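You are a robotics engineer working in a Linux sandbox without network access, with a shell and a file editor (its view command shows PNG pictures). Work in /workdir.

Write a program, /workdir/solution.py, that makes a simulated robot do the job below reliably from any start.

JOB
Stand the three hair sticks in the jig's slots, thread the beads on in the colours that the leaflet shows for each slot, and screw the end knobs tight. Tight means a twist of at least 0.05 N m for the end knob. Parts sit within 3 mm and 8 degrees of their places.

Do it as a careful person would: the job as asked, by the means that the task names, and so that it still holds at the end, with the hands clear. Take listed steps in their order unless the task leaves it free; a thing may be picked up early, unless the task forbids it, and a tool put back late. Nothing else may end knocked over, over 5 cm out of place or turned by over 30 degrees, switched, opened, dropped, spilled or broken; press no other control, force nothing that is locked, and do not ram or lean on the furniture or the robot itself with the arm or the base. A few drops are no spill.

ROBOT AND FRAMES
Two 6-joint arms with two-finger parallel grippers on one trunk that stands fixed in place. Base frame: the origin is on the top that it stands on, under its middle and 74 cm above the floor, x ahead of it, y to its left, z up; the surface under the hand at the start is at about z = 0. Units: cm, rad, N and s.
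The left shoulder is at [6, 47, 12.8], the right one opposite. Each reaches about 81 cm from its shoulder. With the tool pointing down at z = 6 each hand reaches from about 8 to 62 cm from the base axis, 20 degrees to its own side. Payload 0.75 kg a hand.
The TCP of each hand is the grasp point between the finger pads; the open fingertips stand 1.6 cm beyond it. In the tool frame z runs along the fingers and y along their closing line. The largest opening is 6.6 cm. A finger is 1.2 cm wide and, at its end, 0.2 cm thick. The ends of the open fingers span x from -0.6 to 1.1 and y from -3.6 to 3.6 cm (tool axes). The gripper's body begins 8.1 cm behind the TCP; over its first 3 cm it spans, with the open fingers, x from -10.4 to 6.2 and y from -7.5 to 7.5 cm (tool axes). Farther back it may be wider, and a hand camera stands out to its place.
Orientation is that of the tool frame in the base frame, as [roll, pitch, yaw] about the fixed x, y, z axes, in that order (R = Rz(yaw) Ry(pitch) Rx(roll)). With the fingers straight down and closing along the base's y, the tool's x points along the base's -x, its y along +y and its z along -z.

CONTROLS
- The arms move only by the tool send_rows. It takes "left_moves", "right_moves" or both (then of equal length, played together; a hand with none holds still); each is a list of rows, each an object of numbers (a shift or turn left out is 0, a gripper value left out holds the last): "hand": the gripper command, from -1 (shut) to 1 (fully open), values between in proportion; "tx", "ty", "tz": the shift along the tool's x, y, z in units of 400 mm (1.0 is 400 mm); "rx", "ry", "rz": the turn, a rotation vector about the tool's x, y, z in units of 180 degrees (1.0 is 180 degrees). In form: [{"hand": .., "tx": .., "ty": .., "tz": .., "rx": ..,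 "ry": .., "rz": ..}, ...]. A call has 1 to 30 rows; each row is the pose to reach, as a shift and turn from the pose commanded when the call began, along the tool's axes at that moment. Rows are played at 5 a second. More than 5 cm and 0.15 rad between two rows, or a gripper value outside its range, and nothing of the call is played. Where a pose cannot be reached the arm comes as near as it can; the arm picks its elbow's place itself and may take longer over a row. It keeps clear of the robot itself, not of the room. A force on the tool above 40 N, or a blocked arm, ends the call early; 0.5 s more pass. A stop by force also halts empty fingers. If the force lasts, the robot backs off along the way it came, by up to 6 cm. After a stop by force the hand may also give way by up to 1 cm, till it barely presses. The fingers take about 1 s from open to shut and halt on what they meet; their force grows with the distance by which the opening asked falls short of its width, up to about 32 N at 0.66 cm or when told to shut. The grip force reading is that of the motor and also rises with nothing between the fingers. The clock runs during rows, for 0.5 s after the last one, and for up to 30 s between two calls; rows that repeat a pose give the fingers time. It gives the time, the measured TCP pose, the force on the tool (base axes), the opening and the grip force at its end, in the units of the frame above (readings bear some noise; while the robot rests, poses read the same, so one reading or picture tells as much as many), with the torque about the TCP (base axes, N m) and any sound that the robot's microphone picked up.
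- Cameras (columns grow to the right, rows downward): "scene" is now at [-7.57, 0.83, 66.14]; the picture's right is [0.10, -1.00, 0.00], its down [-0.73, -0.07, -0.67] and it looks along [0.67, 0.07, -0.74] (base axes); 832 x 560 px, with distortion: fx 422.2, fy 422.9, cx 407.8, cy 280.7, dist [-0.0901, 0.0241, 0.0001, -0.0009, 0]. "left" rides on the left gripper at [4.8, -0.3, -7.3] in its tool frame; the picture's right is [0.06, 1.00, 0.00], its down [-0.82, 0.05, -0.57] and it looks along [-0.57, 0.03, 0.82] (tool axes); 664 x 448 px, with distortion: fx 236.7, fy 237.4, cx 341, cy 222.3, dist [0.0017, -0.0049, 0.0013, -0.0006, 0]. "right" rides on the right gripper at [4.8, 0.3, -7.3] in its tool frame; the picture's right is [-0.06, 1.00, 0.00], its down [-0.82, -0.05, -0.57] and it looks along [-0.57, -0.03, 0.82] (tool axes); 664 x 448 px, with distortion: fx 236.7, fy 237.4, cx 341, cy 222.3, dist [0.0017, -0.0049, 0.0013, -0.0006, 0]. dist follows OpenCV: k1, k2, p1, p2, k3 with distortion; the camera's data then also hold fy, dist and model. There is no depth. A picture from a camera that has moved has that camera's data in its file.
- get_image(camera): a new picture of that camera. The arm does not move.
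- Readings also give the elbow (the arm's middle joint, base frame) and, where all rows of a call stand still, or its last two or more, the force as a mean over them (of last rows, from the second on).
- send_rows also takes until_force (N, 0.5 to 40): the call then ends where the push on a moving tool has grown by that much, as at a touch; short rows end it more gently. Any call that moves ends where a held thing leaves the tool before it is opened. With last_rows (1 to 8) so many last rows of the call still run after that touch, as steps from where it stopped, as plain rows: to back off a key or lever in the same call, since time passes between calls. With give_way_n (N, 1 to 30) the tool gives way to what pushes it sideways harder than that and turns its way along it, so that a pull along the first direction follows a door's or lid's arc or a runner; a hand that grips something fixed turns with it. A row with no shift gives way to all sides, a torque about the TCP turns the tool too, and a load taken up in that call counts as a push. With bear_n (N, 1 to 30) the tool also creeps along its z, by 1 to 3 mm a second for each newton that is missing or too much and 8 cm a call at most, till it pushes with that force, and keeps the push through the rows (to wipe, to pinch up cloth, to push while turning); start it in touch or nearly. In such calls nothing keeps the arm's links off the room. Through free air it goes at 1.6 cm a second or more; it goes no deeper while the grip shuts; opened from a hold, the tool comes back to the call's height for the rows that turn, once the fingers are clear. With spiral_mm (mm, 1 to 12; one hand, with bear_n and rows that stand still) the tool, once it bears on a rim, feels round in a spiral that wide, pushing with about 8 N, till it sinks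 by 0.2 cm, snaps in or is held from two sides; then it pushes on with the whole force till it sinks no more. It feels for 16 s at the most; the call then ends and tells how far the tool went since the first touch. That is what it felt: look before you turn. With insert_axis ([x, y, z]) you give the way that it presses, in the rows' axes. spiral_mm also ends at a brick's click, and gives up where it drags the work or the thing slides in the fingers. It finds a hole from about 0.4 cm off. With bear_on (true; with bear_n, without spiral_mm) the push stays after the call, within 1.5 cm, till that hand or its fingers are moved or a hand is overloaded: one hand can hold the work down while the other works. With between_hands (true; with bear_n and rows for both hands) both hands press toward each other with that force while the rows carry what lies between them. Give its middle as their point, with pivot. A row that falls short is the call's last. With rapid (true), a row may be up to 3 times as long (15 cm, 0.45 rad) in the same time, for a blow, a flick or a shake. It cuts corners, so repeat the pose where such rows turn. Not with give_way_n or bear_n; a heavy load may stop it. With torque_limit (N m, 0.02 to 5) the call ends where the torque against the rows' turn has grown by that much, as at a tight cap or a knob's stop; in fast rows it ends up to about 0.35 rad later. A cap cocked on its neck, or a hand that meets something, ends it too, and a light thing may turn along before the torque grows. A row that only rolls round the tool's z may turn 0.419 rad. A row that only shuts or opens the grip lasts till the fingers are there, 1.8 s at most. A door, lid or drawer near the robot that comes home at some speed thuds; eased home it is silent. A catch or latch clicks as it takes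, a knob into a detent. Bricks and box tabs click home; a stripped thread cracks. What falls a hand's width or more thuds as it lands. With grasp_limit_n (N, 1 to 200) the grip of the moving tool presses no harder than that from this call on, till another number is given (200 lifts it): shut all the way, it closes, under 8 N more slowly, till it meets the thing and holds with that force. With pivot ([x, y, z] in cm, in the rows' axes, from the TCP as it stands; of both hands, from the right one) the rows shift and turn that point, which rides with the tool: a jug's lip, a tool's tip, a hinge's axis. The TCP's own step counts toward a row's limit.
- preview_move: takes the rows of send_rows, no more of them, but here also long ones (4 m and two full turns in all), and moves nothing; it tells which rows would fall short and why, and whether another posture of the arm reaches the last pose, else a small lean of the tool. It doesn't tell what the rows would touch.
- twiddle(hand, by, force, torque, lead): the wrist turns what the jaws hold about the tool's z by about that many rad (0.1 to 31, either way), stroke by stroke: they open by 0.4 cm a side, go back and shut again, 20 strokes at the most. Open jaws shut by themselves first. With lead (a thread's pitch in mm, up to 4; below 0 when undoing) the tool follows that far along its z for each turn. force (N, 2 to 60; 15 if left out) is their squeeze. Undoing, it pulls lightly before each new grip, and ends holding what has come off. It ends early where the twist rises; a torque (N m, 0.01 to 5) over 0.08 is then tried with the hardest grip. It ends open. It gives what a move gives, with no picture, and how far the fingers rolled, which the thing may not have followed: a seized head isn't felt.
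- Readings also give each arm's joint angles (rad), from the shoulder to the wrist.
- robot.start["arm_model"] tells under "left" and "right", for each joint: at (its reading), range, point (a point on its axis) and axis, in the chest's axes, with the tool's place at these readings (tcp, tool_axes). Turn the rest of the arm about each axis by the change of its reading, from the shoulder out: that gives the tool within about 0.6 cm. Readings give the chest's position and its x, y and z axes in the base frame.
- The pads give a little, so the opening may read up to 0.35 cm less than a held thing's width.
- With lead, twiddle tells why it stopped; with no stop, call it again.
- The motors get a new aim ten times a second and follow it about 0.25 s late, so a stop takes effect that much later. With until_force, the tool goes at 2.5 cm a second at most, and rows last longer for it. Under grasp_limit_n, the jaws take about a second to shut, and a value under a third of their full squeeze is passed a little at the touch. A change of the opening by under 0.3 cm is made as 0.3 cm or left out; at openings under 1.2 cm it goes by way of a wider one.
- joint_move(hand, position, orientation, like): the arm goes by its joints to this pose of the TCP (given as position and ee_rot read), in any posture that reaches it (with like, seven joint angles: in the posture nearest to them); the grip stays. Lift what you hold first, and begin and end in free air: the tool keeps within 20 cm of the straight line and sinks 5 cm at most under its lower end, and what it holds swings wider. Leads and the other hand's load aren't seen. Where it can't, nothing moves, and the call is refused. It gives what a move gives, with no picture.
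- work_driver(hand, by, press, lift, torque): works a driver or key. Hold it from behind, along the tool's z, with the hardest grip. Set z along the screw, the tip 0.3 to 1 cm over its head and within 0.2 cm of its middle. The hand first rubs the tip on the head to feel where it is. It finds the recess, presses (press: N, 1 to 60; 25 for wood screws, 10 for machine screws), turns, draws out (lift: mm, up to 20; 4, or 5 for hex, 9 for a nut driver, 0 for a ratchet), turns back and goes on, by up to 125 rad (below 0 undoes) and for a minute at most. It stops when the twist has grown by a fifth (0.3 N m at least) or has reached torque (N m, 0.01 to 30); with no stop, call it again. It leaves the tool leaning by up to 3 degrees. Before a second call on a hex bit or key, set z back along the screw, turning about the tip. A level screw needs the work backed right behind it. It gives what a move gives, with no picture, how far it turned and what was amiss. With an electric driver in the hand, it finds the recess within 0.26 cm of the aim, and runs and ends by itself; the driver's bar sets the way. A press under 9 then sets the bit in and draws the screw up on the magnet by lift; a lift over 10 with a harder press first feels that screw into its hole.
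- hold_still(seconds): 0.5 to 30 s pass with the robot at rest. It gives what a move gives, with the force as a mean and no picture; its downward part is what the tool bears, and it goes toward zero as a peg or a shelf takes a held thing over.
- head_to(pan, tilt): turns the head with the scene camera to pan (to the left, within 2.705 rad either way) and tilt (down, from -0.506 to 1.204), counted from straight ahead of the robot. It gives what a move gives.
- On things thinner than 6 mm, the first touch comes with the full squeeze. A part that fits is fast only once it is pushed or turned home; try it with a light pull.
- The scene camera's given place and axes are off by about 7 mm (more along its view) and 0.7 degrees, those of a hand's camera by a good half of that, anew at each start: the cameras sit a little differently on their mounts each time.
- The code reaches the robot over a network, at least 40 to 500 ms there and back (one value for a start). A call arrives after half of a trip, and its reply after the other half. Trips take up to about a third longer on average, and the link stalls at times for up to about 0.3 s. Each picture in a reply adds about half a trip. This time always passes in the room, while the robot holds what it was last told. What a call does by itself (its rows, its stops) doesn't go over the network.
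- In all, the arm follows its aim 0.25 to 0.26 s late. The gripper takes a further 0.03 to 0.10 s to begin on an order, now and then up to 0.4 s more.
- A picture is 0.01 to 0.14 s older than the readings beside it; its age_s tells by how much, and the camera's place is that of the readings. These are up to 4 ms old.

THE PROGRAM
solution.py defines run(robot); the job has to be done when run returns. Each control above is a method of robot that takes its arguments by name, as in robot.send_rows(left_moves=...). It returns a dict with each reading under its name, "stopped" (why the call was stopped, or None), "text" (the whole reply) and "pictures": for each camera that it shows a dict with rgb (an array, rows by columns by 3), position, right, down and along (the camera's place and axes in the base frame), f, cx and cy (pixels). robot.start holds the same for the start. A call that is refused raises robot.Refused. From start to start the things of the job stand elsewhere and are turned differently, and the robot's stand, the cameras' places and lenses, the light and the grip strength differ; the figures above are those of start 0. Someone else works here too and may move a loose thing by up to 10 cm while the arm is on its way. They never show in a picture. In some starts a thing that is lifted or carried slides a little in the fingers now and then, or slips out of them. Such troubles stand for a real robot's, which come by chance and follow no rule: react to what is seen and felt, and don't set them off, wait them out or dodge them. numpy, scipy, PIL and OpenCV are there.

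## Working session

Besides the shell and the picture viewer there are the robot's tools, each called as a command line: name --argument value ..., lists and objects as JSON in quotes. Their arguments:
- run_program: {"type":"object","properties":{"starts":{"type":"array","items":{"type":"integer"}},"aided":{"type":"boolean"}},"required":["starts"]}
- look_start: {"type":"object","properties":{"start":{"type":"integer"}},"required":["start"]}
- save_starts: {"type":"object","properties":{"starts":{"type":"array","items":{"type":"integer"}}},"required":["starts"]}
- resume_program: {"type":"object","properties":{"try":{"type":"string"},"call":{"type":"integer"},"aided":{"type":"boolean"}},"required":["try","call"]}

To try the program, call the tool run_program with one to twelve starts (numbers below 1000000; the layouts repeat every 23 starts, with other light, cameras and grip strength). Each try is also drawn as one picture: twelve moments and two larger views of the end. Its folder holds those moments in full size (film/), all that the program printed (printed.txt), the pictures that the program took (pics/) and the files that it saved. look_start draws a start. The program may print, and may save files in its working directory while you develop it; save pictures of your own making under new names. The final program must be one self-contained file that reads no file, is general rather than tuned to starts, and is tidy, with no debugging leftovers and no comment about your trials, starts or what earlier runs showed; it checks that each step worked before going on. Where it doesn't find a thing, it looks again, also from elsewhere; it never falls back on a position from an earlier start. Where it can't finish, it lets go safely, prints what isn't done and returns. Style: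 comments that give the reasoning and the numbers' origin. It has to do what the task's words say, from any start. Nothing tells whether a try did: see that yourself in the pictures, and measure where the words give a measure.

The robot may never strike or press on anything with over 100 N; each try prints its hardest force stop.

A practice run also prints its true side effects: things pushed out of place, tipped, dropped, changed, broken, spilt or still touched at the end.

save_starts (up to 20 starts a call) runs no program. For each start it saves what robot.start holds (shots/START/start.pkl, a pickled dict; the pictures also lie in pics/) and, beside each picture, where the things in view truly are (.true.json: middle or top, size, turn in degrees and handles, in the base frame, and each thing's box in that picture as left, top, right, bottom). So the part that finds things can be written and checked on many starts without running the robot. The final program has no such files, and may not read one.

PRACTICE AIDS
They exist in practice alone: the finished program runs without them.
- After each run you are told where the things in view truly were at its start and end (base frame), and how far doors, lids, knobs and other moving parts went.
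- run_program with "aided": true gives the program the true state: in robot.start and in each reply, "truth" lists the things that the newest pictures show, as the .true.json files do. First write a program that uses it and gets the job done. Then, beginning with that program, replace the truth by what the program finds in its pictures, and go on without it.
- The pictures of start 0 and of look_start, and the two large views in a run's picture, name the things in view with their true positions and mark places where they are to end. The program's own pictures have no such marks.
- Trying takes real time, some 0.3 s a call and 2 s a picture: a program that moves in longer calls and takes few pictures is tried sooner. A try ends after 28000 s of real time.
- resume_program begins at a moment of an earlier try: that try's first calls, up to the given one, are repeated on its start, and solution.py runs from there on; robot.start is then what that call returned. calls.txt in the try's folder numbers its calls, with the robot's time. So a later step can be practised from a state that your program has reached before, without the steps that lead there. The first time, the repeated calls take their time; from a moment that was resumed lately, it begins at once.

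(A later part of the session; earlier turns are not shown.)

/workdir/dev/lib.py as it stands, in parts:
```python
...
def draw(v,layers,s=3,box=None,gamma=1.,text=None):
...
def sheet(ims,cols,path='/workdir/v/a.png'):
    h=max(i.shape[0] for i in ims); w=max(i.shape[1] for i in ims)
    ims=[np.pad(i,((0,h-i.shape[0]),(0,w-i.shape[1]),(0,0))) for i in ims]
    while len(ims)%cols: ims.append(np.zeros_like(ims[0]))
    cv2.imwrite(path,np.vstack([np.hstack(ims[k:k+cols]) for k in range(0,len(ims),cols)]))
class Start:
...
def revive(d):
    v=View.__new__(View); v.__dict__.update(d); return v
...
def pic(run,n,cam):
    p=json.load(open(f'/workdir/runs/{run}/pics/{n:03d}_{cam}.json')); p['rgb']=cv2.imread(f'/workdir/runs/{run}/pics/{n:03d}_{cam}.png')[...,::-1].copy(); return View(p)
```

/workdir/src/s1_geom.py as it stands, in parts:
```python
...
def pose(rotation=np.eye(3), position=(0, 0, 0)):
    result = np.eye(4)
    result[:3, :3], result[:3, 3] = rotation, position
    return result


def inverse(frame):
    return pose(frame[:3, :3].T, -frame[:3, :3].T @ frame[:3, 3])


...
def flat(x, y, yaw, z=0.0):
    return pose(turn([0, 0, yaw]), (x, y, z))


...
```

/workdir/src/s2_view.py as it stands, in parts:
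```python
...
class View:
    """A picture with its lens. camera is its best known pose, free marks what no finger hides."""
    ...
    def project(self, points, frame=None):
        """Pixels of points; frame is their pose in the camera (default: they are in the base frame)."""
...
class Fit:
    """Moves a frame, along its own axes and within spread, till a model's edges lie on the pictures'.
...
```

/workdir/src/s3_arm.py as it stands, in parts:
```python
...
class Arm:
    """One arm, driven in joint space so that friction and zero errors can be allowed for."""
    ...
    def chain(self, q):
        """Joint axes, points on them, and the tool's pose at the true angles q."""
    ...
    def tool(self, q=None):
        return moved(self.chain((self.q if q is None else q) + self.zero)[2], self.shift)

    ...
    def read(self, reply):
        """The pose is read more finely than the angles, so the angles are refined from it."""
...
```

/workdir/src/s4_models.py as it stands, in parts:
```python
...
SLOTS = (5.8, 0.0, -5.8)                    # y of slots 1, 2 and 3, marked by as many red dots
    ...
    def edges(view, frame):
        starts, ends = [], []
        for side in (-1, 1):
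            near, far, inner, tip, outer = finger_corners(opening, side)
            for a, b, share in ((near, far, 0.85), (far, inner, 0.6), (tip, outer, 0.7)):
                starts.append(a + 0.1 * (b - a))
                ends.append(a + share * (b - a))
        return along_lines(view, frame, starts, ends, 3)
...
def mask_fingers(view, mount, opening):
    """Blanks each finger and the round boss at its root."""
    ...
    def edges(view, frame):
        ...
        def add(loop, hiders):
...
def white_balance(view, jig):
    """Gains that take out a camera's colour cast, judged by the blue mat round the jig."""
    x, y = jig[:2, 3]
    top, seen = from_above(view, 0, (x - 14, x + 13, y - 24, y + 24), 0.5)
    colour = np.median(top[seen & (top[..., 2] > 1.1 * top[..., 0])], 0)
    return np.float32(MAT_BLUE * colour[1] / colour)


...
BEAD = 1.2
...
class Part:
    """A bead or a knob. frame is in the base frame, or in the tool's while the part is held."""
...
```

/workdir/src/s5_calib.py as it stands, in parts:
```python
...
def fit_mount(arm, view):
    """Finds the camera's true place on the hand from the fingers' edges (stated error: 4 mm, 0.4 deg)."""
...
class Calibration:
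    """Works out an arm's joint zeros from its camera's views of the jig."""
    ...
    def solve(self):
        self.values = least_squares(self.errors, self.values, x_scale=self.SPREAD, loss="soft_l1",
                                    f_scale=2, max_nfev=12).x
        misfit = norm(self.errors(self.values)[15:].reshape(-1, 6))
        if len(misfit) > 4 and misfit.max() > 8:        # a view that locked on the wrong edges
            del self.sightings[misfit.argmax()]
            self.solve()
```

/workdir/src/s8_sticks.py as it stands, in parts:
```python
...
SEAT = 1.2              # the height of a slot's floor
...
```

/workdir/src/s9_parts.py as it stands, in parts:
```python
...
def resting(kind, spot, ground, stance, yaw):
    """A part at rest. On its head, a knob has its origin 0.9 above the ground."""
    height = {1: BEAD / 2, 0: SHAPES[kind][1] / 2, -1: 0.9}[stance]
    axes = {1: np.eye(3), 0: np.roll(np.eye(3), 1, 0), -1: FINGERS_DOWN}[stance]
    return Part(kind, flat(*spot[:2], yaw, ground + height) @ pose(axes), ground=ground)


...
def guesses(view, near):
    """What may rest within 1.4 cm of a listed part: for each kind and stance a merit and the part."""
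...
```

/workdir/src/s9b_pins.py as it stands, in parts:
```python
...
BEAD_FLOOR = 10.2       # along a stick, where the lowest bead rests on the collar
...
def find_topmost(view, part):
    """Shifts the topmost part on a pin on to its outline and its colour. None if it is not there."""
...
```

```bash
cd /workdir; cat src/s5_calib.py; cat > dev/k9.py <<'E'
exec(open('/workdir/dev/lib.py').read())
import os
def note(*a): pass
run=sys.argv[1]; J=flat(float(sys.argv[2]),float(sys.argv[3]),0); N=int(sys.argv[4])
ns=sorted(int(os.path.basename(f).split('_')[0]) for f in glob.glob(f'runs/{run}/pics/*_left.png'))[-N:]
mount=pose(Rotation.from_matrix(np.transpose([[0.06,1,0],[-.82,.05,-.57],[-.57,.03,.82]])).as_matrix(),(4.8,-.3,-7.3))
for n in ns:
    v=pic(run,n,'left'); mask_fingers(v,mount,3.0)
    tcp=pose(position=(v.camera@inverse(mount))[:3,3]); best=None
    for k in range(3):
        f=Fit(jig_edges,[(v,v.camera)],J,[1,1,1,.04,.04,.04],(30,12,5,3,1.5,1.5),pivot=tcp)
        if best is None or f.support>best.support: best=f
    v.camera=J@inverse(best.frame)@v.camera
    v.image*=white_balance(v,J)
    out=[]
    for s in range(3):
        knob=Part('knob',J@flat(0,SLOTS[s],0,SEAT+BEAD_FLOOR+BEAD*4.5))
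        p=find_topmost(v,knob); out.append('     -      ' if p is None else str((p-knob.place)[:2]))
    print(n,round(best.support,2),best.count,(v.camera[:3,3]-J[:3,3]).round(1),*out)
E
python dev/k9.py 046_start124 38 17 18
```

```text
# ---------------------------------------------------------------- calibration

def fit_mount(arm, view):
    """Finds the camera's true place on the hand from the fingers' edges (stated error: 4 mm, 0.4 deg)."""
    given = inverse(arm.chain(arm.q)[2]) @ view.camera

    def beside_dark(colours):
        return ndimage.minimum_filter1d(colours.max(2), 7, axis=1) < 90

    fit = Fit(finger_edges(arm.width), [(view, given)], np.eye(4), [0.45] * 3 + [0.003] * 3,
              (35, 8, 3, 1.5), beside_dark)
    arm.mount = inverse(fit.frame) @ given
    return fit.support > 0.85


def lock_on_jig(view, jig, spread, tries=3):
    """Fits the jig from a rough pose; spread is (cm across the view, cm along it, rad)."""
    for _ in range(tries):
        pivot = pose(swing(UP, view.camera[:3, 3] - jig[:3, 3]), jig[:3, 3] + 3 * UP)
        reach = np.clip(3 * spread[0] * view.focal[0] / norm(view.camera[:3, 3] - jig[:3, 3]), 6, 20)
        fit = Fit(jig_edges, [(view, view.camera)], jig, np.repeat(spread, (2, 1, 3)), (reach, 5, 3, 1.5), pivot=pivot)
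        if fit.support > 0.8 and fit.count > 90:
            return fit
    return None


def search_jig(view, near):
    """With the joints' zeros still unknown the camera may be some cm off, also in height."""
    given, found, yaws = view.camera, [], heading(near[:, 0]) + np.radians(range(-12, 13, 3))
    for lift in (0, -1.2, 1.2, -2.4, 2.4, -3.6, 3.6):
        view.camera = moved(given, lift * UP)
        score, jig = find_jig(view, around(near[:2, 3], 15), yaws)
        found.append((score, moved(jig, -lift * UP)))
    view.camera = given
    for _, jig in sorted(found, key=lambda item: -item[0])[:3]:
        fit = lock_on_jig(view, jig, (0.3, 1.0, 0.05))
        if fit:
            return fit
    return None


class Calibration:
    """Works out an arm's joint zeros from its camera's views of the jig."""

    # Spreads of the joint zeros (stated: 2 to 6 deg at the hand), of the arm's place (the head
    # camera's error) and of what the fingers' edges leave open about the camera's place.
    SPREAD = np.r_[[0.035] * 6, 1.5, 1.5, 0.05, [0.05] * 3, [0.006] * 3]

    def __init__(self, arm, jig):
        self.arm, self.jig, self.mount = arm, jig, arm.mount
        self.values, self.sightings = np.zeros(15), []

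    def add(self, view):
        fit = lock_on_jig(view, self.jig, (0.5, 0.7, 0.02) if len(self.sightings) > 2 else (1, 1, 0.04))
        fit = fit or search_jig(view, self.jig)
        if fit:
            fit = Fit(jig_edges, [(view, view.camera)], fit.frame, [2] * 3 + [0.05] * 3, (1.5, 1.5))
            # No posture fits the model better than about half a millimetre and 0.15 deg.
            covariance = np.linalg.inv(fit.information) / 4 + np.diag([0.06] * 3 + [0.003] * 3) ** 2
            root = np.linalg.cholesky(np.linalg.inv(covariance)).T
            self.sightings.append((view.q, inverse(view.camera) @ fit.frame, root))
            self.solve()
        return bool(fit)

    def use(self, values):
        tips = pose(position=(0, 0, FINGERTIP))
        self.arm.zero, self.arm.shift = values[:6], values[6:9]
        self.arm.mount = tips @ nudge(values[9:]) @ inverse(tips) @ self.mount

    def errors(self, values):
        self.use(values)
        arm, errors = self.arm, [values / self.SPREAD]
        for q, seen, root in self.sightings:
            errors.append(root @ six_of(inverse(arm.tool(q) @ arm.mount @ seen) @ self.jig))
        return np.concatenate(errors)

    def solve(self):
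        self.values = least_squares(self.errors, self.values, x_scale=self.SPREAD, loss="soft_l1",
                                    f_scale=2, max_nfev=12).x
        misfit = norm(self.errors(self.values)[15:].reshape(-1, 6))
        if len(misfit) > 4 and misfit.max() > 8:        # a view that locked on the wrong edges
            del self.sightings[misfit.argmax()]
            self.solve()
886 0.68 152 [  2.1 -10.3  25.6]      -       [ 0.06 -0.04] [ 0.19 -0.26]
896 0.61 131 [ 2.3 -9.5 25.7] [-0.04  0.8 ] [0.2  0.16] [0.18 0.74]
904 0.62 132 [ 2.2 -9.5 25.5] [-0.07  0.8 ] [0.19 0.09] [-0.11  0.81]
913 0.71 157 [  2.  -10.5  25.6]      -       [0.02 0.01] [-0.09  0.23]
922 0.66 141 [ 2.2 -9.6 25.7]      -       [0.02 0.29] [0.07 0.61]
931 0.63 130 [ 3.4 -9.9 25.5] [ 0.75 -0.36] [0.78 0.16]      -      
946 0.82 225 [ 5.2  6.1 29. ] [-0.07  0.05] [0.01 0.27] [-0.02  0.25]
949 0.92 294 [-5.3  5.5 28.4] [0.09 0.09] [0.16 0.31] [0.11 0.27]
953 0.83 213 [ 5.2 -0.1 28.8] [-0.05  0.06] [0.02 0.25] [-0.02  0.24]
956 0.91 270 [-5.3 -0.2 28.6] [0.14 0.05] [0.22 0.28] [0.17 0.25]
964 0.88 263 [-5.2 -0.3 28.8] [0.13 0.05] [0.04 0.08] [0.17 0.27]
967 0.84 235 [ 5.2 -5.8 28.8] [-0.07  0.08] [-0.21  0.13] [-0.05  0.29]
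970 0.86 266 [-5.2 -6.1 28.4] [0.14 0.08] [0.03 0.09] [0.17 0.3 ]
979 0.87 271 [-5.  -6.1 28.6] [0.16 0.13] [0.05 0.27] [0.36 0.11]
989 0.84 262 [-5.  -6.  28.8] [0.18 0.16] [0.09 0.32] [0.38 0.15]
1000 0.86 269 [-5.2 -6.1 28.7] [0.12 0.13] [0.01 0.28] [-0.15 -0.14]
1011 0.83 259 [-5.1 -6.  28.7] [0.18 0.13] [0.07 0.28] [-0.03 -0.13]
1020 0.85 263 [-5.  -6.  28.6] [0.23 0.14] [0.12 0.29] [0.29 0.07]
```

save_starts --starts '[119]'

```text
shots/119: start.pkl, pics/000_scene.true.json, pics/000_right.true.json, pics/000_left.true.json
```

```bash
cd /workdir; ls runs/046_start119/pics | grep png | head -24 | tr '\n' ' '; python - <<'E'
import json,glob,os
for f in sorted(glob.glob('runs/046_start119/pics/*_left.json'),key=lambda f:int(os.path.basename(f).split('_')[0])):
    n=int(os.path.basename(f).split('_')[0])
    if n>540: p=json.load(open(f)); print(n,p['position'],end=' | ')
E
```

```text
000_left.png 000_right.png 000_scene.png 001_left.png 005_right.png 012_scene.png 014_left.png 017_left.png 019_left.png 022_left.png 024_left.png 027_left.png 029_left.png 032_left.png 034_left.png 037_left.png 040_left.png 047_scene.png 051_scene.png 053_scene.png 055_scene.png 057_scene.png 059_scene.png 061_scene.png 545 [28.28, 17.04, 28.22] | 548 [18.01, 3.67, 15.15] | 551 [20.73, 3.74, 11.6] | 554 [28.22, 11.16, 27.98] | 556 [29.75, 14.54, 28.37] | 558 [17.32, 3.73, 15.04] | 563 [8.72, 3.57, 14.55] | 565 [8.98, 4.13, 15.28] | 572 [8.67, 3.84, 14.49] | 574 [9.34, 1.5, 15.15] | 577 [18.38, 10.29, 11.65] | 580 [32.47, 17.31, 26.32] | 582 [37.27, 37.41, 26.43] | 585 [31.37, 3.22, 24.73] | 587 [17.54, 9.53, 26.25] | 589 [17.26, 31.64, 26.84] | 591 [8.76, 3.77, 14.52] | 593 [16.2, -5.27, 25.57] | 595 [29.15, 49.23, 26.86] | 597 [7.44, 12.29, 26.13] | 606 [31.36, 25.84, 24.28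] | 608 [41.4, 40.75, 26.86] | 610 [35.56, 6.72, 24.47] | 612 [8.73, 2.41, 15.16] | 614 [9.83, 1.06, 15.46] | 617 [21.57, 12.64, 26.39] | 619 [21.41, 34.94, 26.83] | 621 [19.63, -0.44, 23.91] | 624 [33.1, 52.8, 26.95] | 626 [11.32, 17.47, 26.24] | 635 [41.18, 33.29, 25.92] | 637 [35.58, -1.99, 26.07] | 639 [8.98, 3.76, 15.05] | 642 [21.05, 5.66, 26.71] | 644 [20.77, 27.72, 27.02] | 646 [19.66, -9.4, 25.59] | 648 [32.58, 45.33, 26.7] | 650 [11.03, 8.4, 26.11] | 654 [9.05, 3.96, 15.15] | 657 [16.88, -2.99, 12.97] | 660 [8.95, 4.04, 15.36] | 662 [8.95, 3.86, 15.38] | 664 [14.25, 8.41, 14.25] | 667 [9.78, 0.71, 15.25] | 
```

```bash
cd /workdir; cat > dev/k10.py <<'E'
exec(open('/workdir/dev/lib.py').read())
def note(*a): pass
run='046_start119'; start=pickle.load(open('shots/119/start.pkl','rb'))
arm=Arm(Start(start),'left'); J=flat(33,17,0)
v=View(start['pictures']['left']); given=inverse(arm.chain(arm.q)[2])@v.camera
print(fit_mount(arm,v))
def load(n,w=6.6):
    v=pic(run,n,'left'); tool=v.camera@inverse(given)
    z,s=arm.zero,arm.shift; arm.zero,arm.shift=np.zeros(6),np.zeros(3); v.q=arm.solve(tool); arm.zero,arm.shift=z,s
    if v.q is None: return None
    v.camera=arm.tool(v.q)@arm.mount; mask_fingers(v,arm.mount,w); return v
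c=Calibration(arm,J); V=[]
for n in (14,17,19,22,24,27,29):
    v=load(n)
    if v: print(n,c.add(v)); V.append(v)
for v in V: v.camera=arm.tool(v.q)@arm.mount
g=np.median([white_balance(v,J) for v in V],0); print(np.degrees(arm.zero),arm.shift,g)
out={}
for n in (548,551,558,563,565,572,574,577,591,612,614,639,654,657,660,662,664,667):
    v=load(n,2.6)
    if v: v.image*=g; out[n]=v.__dict__
pickle.dump(out,open('v/k10.pkl','wb'))
E
python dev/k10.py; cat > dev/k11.py <<'E'
exec(open('/workdir/dev/lib.py').read())
V={n:revive(d) for n,d in pickle.load(open('v/k10.pkl','rb')).items()}
ims=[]
for n,v in V.items():
    if n<560: continue
    near=resting('green',(10.8,2.5),0.,1,0); px=v.project(near.place)
    G=guesses(v,near); r=sorted(G.items(),key=lambda k:-k[1][0])
    print(n,[(k,round(x[0],2),x[1].place[:2].round(1).tolist()) for k,x in r[:4]])
    p=G['green',1][1]; e=p.edges()(v,inverse(v.camera)@p.frame)[1]
    ims.append(draw(v,[e],4,(px[0]-40,px[1]-40,px[0]+40,px[1]+40),text=str(n)))
sheet(ims,5)
E
python dev/k11.py
```

```text
True
14 True
17 True
19 True
22 True
24 True
27 True
29 True
[-0.64  0.08 -0.51  1.9  -0.56  2.09] [-0.28  0.19 -0.  ] [0.93 1.   1.04]
563 [(('green', 0), np.float64(0.5), [10.9, 2.3]), (('yellow', 1), np.float64(0.5), [10.8, 2.7]), (('green', 1), np.float64(0.47), [11.0, 2.5]), (('yellow', 0), np.float64(0.44), [10.9, 2.5])]
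565 [(('green', 1), np.float64(0.55), [10.8, 2.7]), (('green', 0), np.float64(0.49), [10.8, 2.6]), (('yellow', 0), np.float64(0.45), [10.8, 2.5]), (('yellow', 1), np.float64(0.4), [10.8, 2.6])]
572 [(('green', 1), np.float64(0.56), [10.8, 2.6]), (('green', 0), np.float64(0.54), [10.9, 2.3]), (('yellow', 0), np.float64(0.49), [10.9, 2.5]), (('yellow', 1), np.float64(0.44), [10.8, 2.7])]
574 [(('green', 1), np.float64(0.57), [10.9, 2.7]), (('yellow', 1), np.float64(0.49), [10.9, 2.7]), (('green', 0), np.float64(0.48), [11.0, 2.7]), (('yellow', 0), np.float64(0.33), [10.9, 2.7])]
577 [(('green', 1), np.float64(0.75), [11.0, 2.6]), (('green', 0), np.float64(0.42), [11.0, 2.8])]
591 [(('green', 1), np.float64(0.55), [11.0, 2.5]), (('yellow', 1), np.float64(0.5), [10.8, 2.7]), (('green', 0), np.float64(0.5), [11.0, 2.5]), (('yellow', 0), np.float64(0.48), [10.9, 2.5])]
612 [(('green', 1), np.float64(0.56), [10.8, 2.7]), (('green', 0), np.float64(0.48), [10.8, 2.7]), (('yellow', 0), np.float64(0.47), [10.8, 2.7]), (('yellow', 1), np.float64(0.45), [10.9, 2.7])]
614 [(('green', 1), np.float64(0.55), [10.9, 2.7]), (('green', 0), np.float64(0.51), [11.0, 2.4]), (('yellow', 1), np.float64(0.49), [10.9, 2.7]), (('yellow', 0), np.float64(0.33), [10.9, 2.7])]
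639 [(('green', 0), np.float64(0.56), [10.9, 2.3]), (('green', 1), np.float64(0.53), [10.8, 2.7]), (('yellow', 1), np.float64(0.49), [10.8, 2.6]), (('yellow', 0), np.float64(0.41), [10.8, 2.5])]
654 [(('green', 1), np.float64(0.58), [11.0, 2.5]), (('yellow', 1), np.float64(0.52), [10.8, 2.6]), (('green', 0), np.float64(0.51), [10.9, 2.5]), (('yellow', 0), np.float64(0.48), [10.8, 2.5])]
657 [(('green', 1), np.float64(0.64), [10.9, 2.6]), (('green', 0), np.float64(0.43), [11.1, 2.6])]
660 [(('green', 1), np.float64(0.53), [11.0, 2.5]), (('yellow', 0), np.float64(0.5), [10.8, 2.5]), (('yellow', 1), np.float64(0.44), [10.8, 2.6]), (('green', 0), np.float64(0.42), [10.9, 2.6])]
662 [(('green', 1), np.float64(0.57), [11.0, 2.5]), (('green', 0), np.float64(0.51), [10.9, 2.3]), (('yellow', 1), np.float64(0.48), [10.7, 2.6]), (('yellow', 0), np.float64(0.47), [10.8, 2.5])]
664 [(('green', 1), np.float64(0.68), [10.9, 2.7]), (('green', 0), np.float64(0.44), [10.9, 2.8]), (('yellow', 1), np.float64(0.43), [10.8, 2.7]), (('yellow', 0), np.float64(0.27), [10.8, 2.8])]
667 [(('green', 1), np.float64(0.63), [10.9, 2.7]), (('yellow', 1), np.float64(0.47), [10.9, 2.7]), (('green', 0), np.float64(0.3), [11.0, 2.7]), (('yellow', 0), np.float64(0.27), [10.9, 2.7])]
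```

View /workdir/v/a.png

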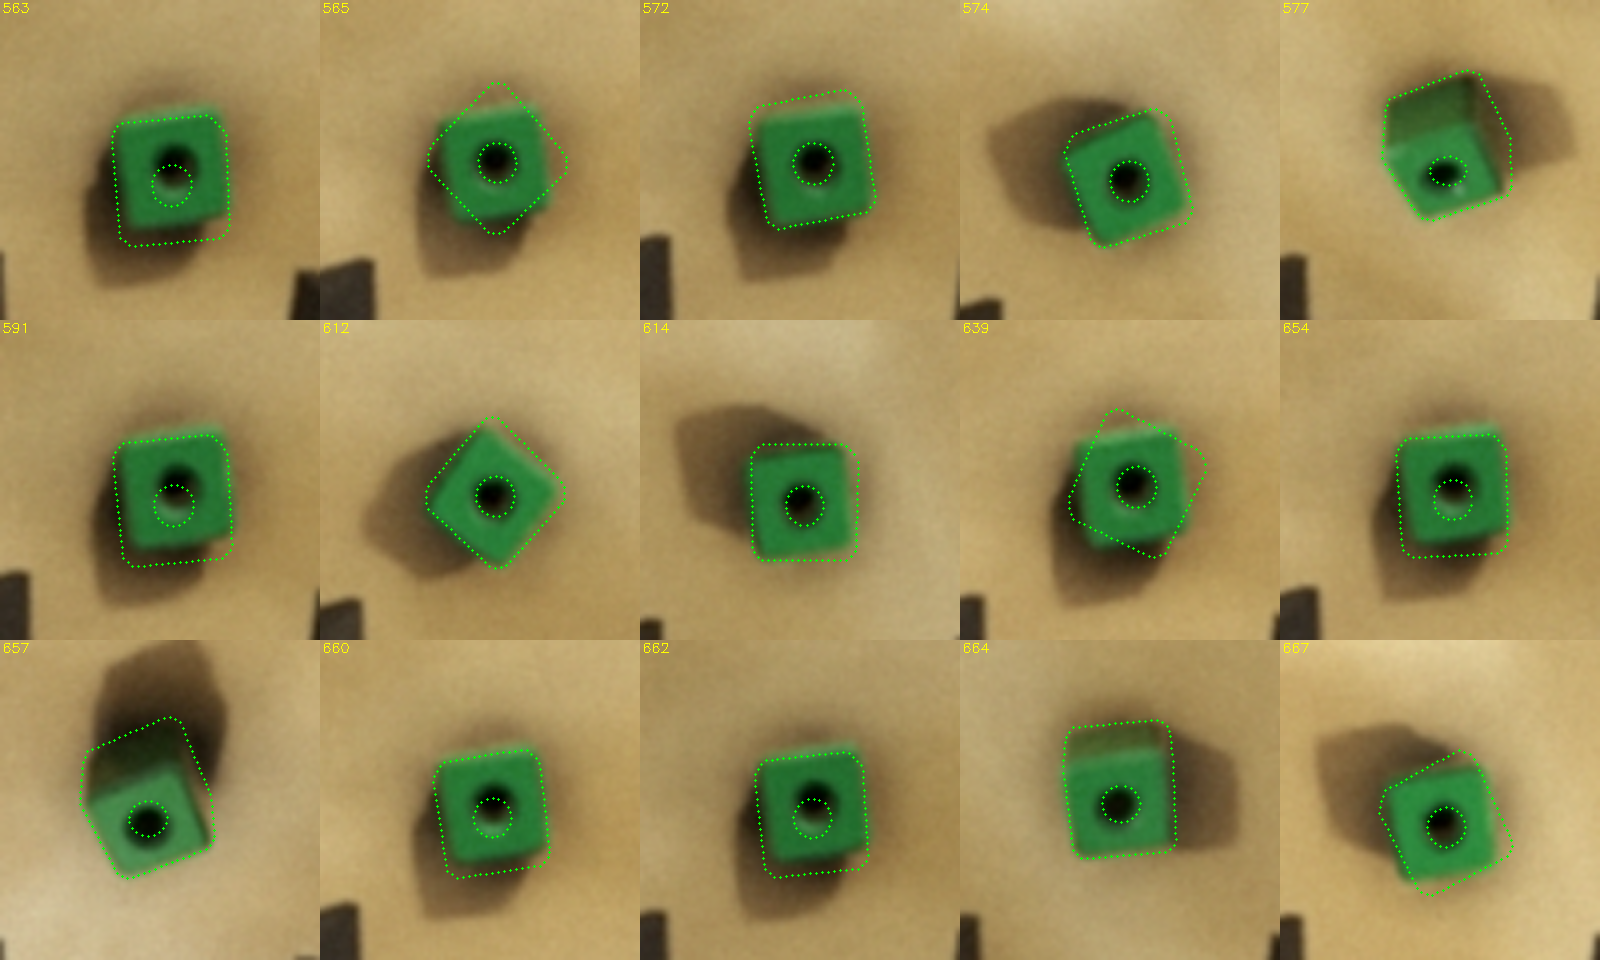

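```bash
cd /workdir; ls idv | head -5; ls idv | wc -l; grep -l idv dev/*.py; cat dev/g8.py | head -50; ls runs/*/log.pkl | wc -l; ls runs/*/log.pkl | tail -30 | tr '\n' ' '; nproc
```

```text
023_start3.pkl
023_start9.pkl
027_start10.pkl
027_start11.pkl
027_start5.pkl
15
dev/z2.py
dev/z3.py
dev/z7.py
# pictures of the given calls
exec(open('/workdir/dev/harness.py').read())
ims=[]; box=eval(sys.argv[3]); s=float(sys.argv[4]); want=eval(sys.argv[2])
L=load_log(sys.argv[1])[1]
for i,(n,k,r,jpg) in enumerate(L):
    if i+1 in want:
        for c,f in jpg.items(): ims.append(draw(View(dict(r['pictures'][c],rgb=cv2.imdecode(f,1))),[],s,box,text=str(i+1)))
sheet(ims,int(sys.argv[5]))
89
runs/030_start10/log.pkl runs/030_start2/log.pkl runs/030_start3/log.pkl runs/030_start5/log.pkl runs/031_start10/log.pkl runs/031_start2/log.pkl runs/031_start3/log.pkl runs/031_start6/log.pkl runs/032_start23/log.pkl runs/032_start24/log.pkl runs/032_start27/log.pkl runs/032_start30/log.pkl runs/033_start23/log.pkl runs/034_start25/log.pkl runs/034_start26/log.pkl runs/034_start28/log.pkl runs/034_start29/log.pkl runs/034_start31/log.pkl runs/034_start32/log.pkl runs/035_start25/log.pkl runs/039_start19/log.pkl runs/040_start19/log.pkl runs/041_start19/log.pkl runs/041_start42/log.pkl runs/041_start47/log.pkl runs/042_start19/log.pkl runs/043_start42/log.pkl runs/044_start47/log.pkl runs/047_start119/log.pkl runs/047_start124/log.pkl 2
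```

```bash
cd /workdir; cat dev/z2.py; echo -----; cat dev/z3.py; echo -----; cat dev/z7.py; ls -la idv
```

```text
# replays a run with its own code and keeps what approach saw
import sys; RUN=sys.argv[1]
exec(open('/workdir/dev/harness.py').read())
_note=note; exec(open(f'/workdir/runs/{RUN}/code.py').read()); note=lambda *a:None; checkpoint=lambda *a:0
OUT=[]; _up=Stock.update; _id=Stock.identify; _ap=Picker.approach; CUR={}
def ap(s,arm,part,way):
    CUR.update(kind=part.kind,frame=part.frame.copy(),ground=getattr(part,'ground',0.),fix=[c.astype('f4') for c in s.room.fixtures()]); return _ap(s,arm,part,way)
def idn(s,view,part):
    d=dict(CUR,n=len(LOG),run=RUN,view=dict(view.__dict__,image=view.image.astype('f2')),kind2=part.kind,frame2=part.frame.copy(),score2=part.score,truth=LOG[-1][2].get('truth'))
    r=_id(s,view,part); d['old']=(r,part.kind,part.frame.copy()); OUT.append(d); return r
Picker.approach=ap; Stock.identify=idn
NOTES='/dev/null'
src=open('/workdir/dev/'+sys.argv[2]).read().split('\n',2)[2] if sys.argv[2]!='-' else 'main=run'
src=src[:src.index('def run(')] if 'def run(' in src else src
main=run; exec(src)
harness(None,main,RUN)
pickle.dump(OUT,open(f'/workdir/idv/{RUN}.pkl','wb')); print(RUN,len(OUT),len(LOG))
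-----
exec(open('/workdir/dev/harness.py').read())
QUIET=None; note=lambda *a:None
def cases(pat='*'):
    for f in sorted(glob.glob(f'/workdir/idv/{pat}.pkl')):
        for d in pickle.load(open(f,'rb')):
            d['view']['image']=d['view']['image'].astype('f4'); d['v']=revive(d['view']); yield d
def tile(d,frames,text,s=2.2):
    v=d['v']; c=v.project(d['frame'][:3,3]); 
    L=[Part(k,f).edges()(v,inverse(v.camera)@f)[1][::2] for k,f in frames]
    im=draw(v,L,s,(c[0]-32,c[1]-32,c[0]+32,c[1]+32))
    for k,t in enumerate(text): cv2.putText(im,t,(1,10+120*k),0,.38,(0,255,255),1)
    return im
if __name__=='__main__':
    ims=[tile(d,[],['%s %s'%(d['n'],d['kind'][:2]),d['old'][1][:2]+' %d'%d['old'][0]]) for d in cases('030_start10')]
    sheet(ims,13)
-----
# close views before the grasp, with the outline before and after the fit
exec(open('/workdir/dev/harness.py').read())
def grab(run,calls):
    ns=sorted(int(f.split('cp')[-1][:-4]) for f in glob.glob(f'/workdir/runs/{run}/cp*.pkl'))
    out=[]
    for c in calls:
        n=max(k for k in ns if k<c)
        LOG.clear(); tape=Tape(None,run,c); LOG.extend(tape.old[:n]); job=restore(tape,run,n); BASE[0]=0
        orig=Picker.pick
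        def pick(self,arm,part,way,square):
            b=self.bench; look=b.look
            def spy(a=None):
                v=look(a)
                if len(LOG)==c: out.append((run,c,v,copy.deepcopy(part)))
                return v
            b.look=spy
            try: return orig(self,arm,part,way,square)
            finally: del b.look
        Picker.pick=pick
        try: job.work()
        except Done: pass
        Picker.pick=orig
    return out
def note(*w): pass
def checkpoint(*a): pass
if __name__=='__main__':
    S=grab('034_start31',(417,427,437))+grab('034_start32',(258,269,280,463))
    class P(pickle.Pickler):
        def persistent_id(s,o):
            if isinstance(o,type) and globals().get(o.__name__) is o: return o.__name__
    P(open('/workdir/idv/close.bin','wb')).dump(S); print(len(S))
total 1006592
drwxr-xr-x  2 agent agent      4096 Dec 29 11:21 .
drwxr-xr-x 12 agent agent      4096 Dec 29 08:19 ..
-rw-r--r--  1 agent agent         5 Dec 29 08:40 023_start3.pkl
-rw-r--r--  1 agent agent         5 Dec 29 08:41 023_start9.pkl
-rw-r--r--  1 agent agent  40587286 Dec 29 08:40 027_start10.pkl
-rw-r--r--  1 agent agent  40587318 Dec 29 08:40 027_start11.pkl
-rw-r--r--  1 agent agent  40587172 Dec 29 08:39 027_start5.pkl
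-rw-r--r--  1 agent agent  34178807 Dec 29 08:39 027_start6.pkl
-rw-r--r--  1 agent agent  36314796 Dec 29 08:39 027_start7.pkl
-rw-r--r--  1 agent agent  29900109 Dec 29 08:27 029_start1.pkl
-rw-r--r--  1 agent agent  64066874 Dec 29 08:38 029_start11.pkl
-rw-r--r--  1 agent agent  34171546 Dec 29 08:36 029_start6.pkl
-rw-r--r--  1 agent agent 230657278 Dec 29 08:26 030_start10.pkl
-rw-r--r--  1 agent agent 157967396 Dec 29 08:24 030_start2.pkl
-rw-r--r--  1 agent agent 125895293 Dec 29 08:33 030_start3.pkl
-rw-r--r--  1 agent agent 168712411 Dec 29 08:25 030_start5.pkl
-rw-r--r--  1 agent agent  27075634 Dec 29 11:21 close.bin
```

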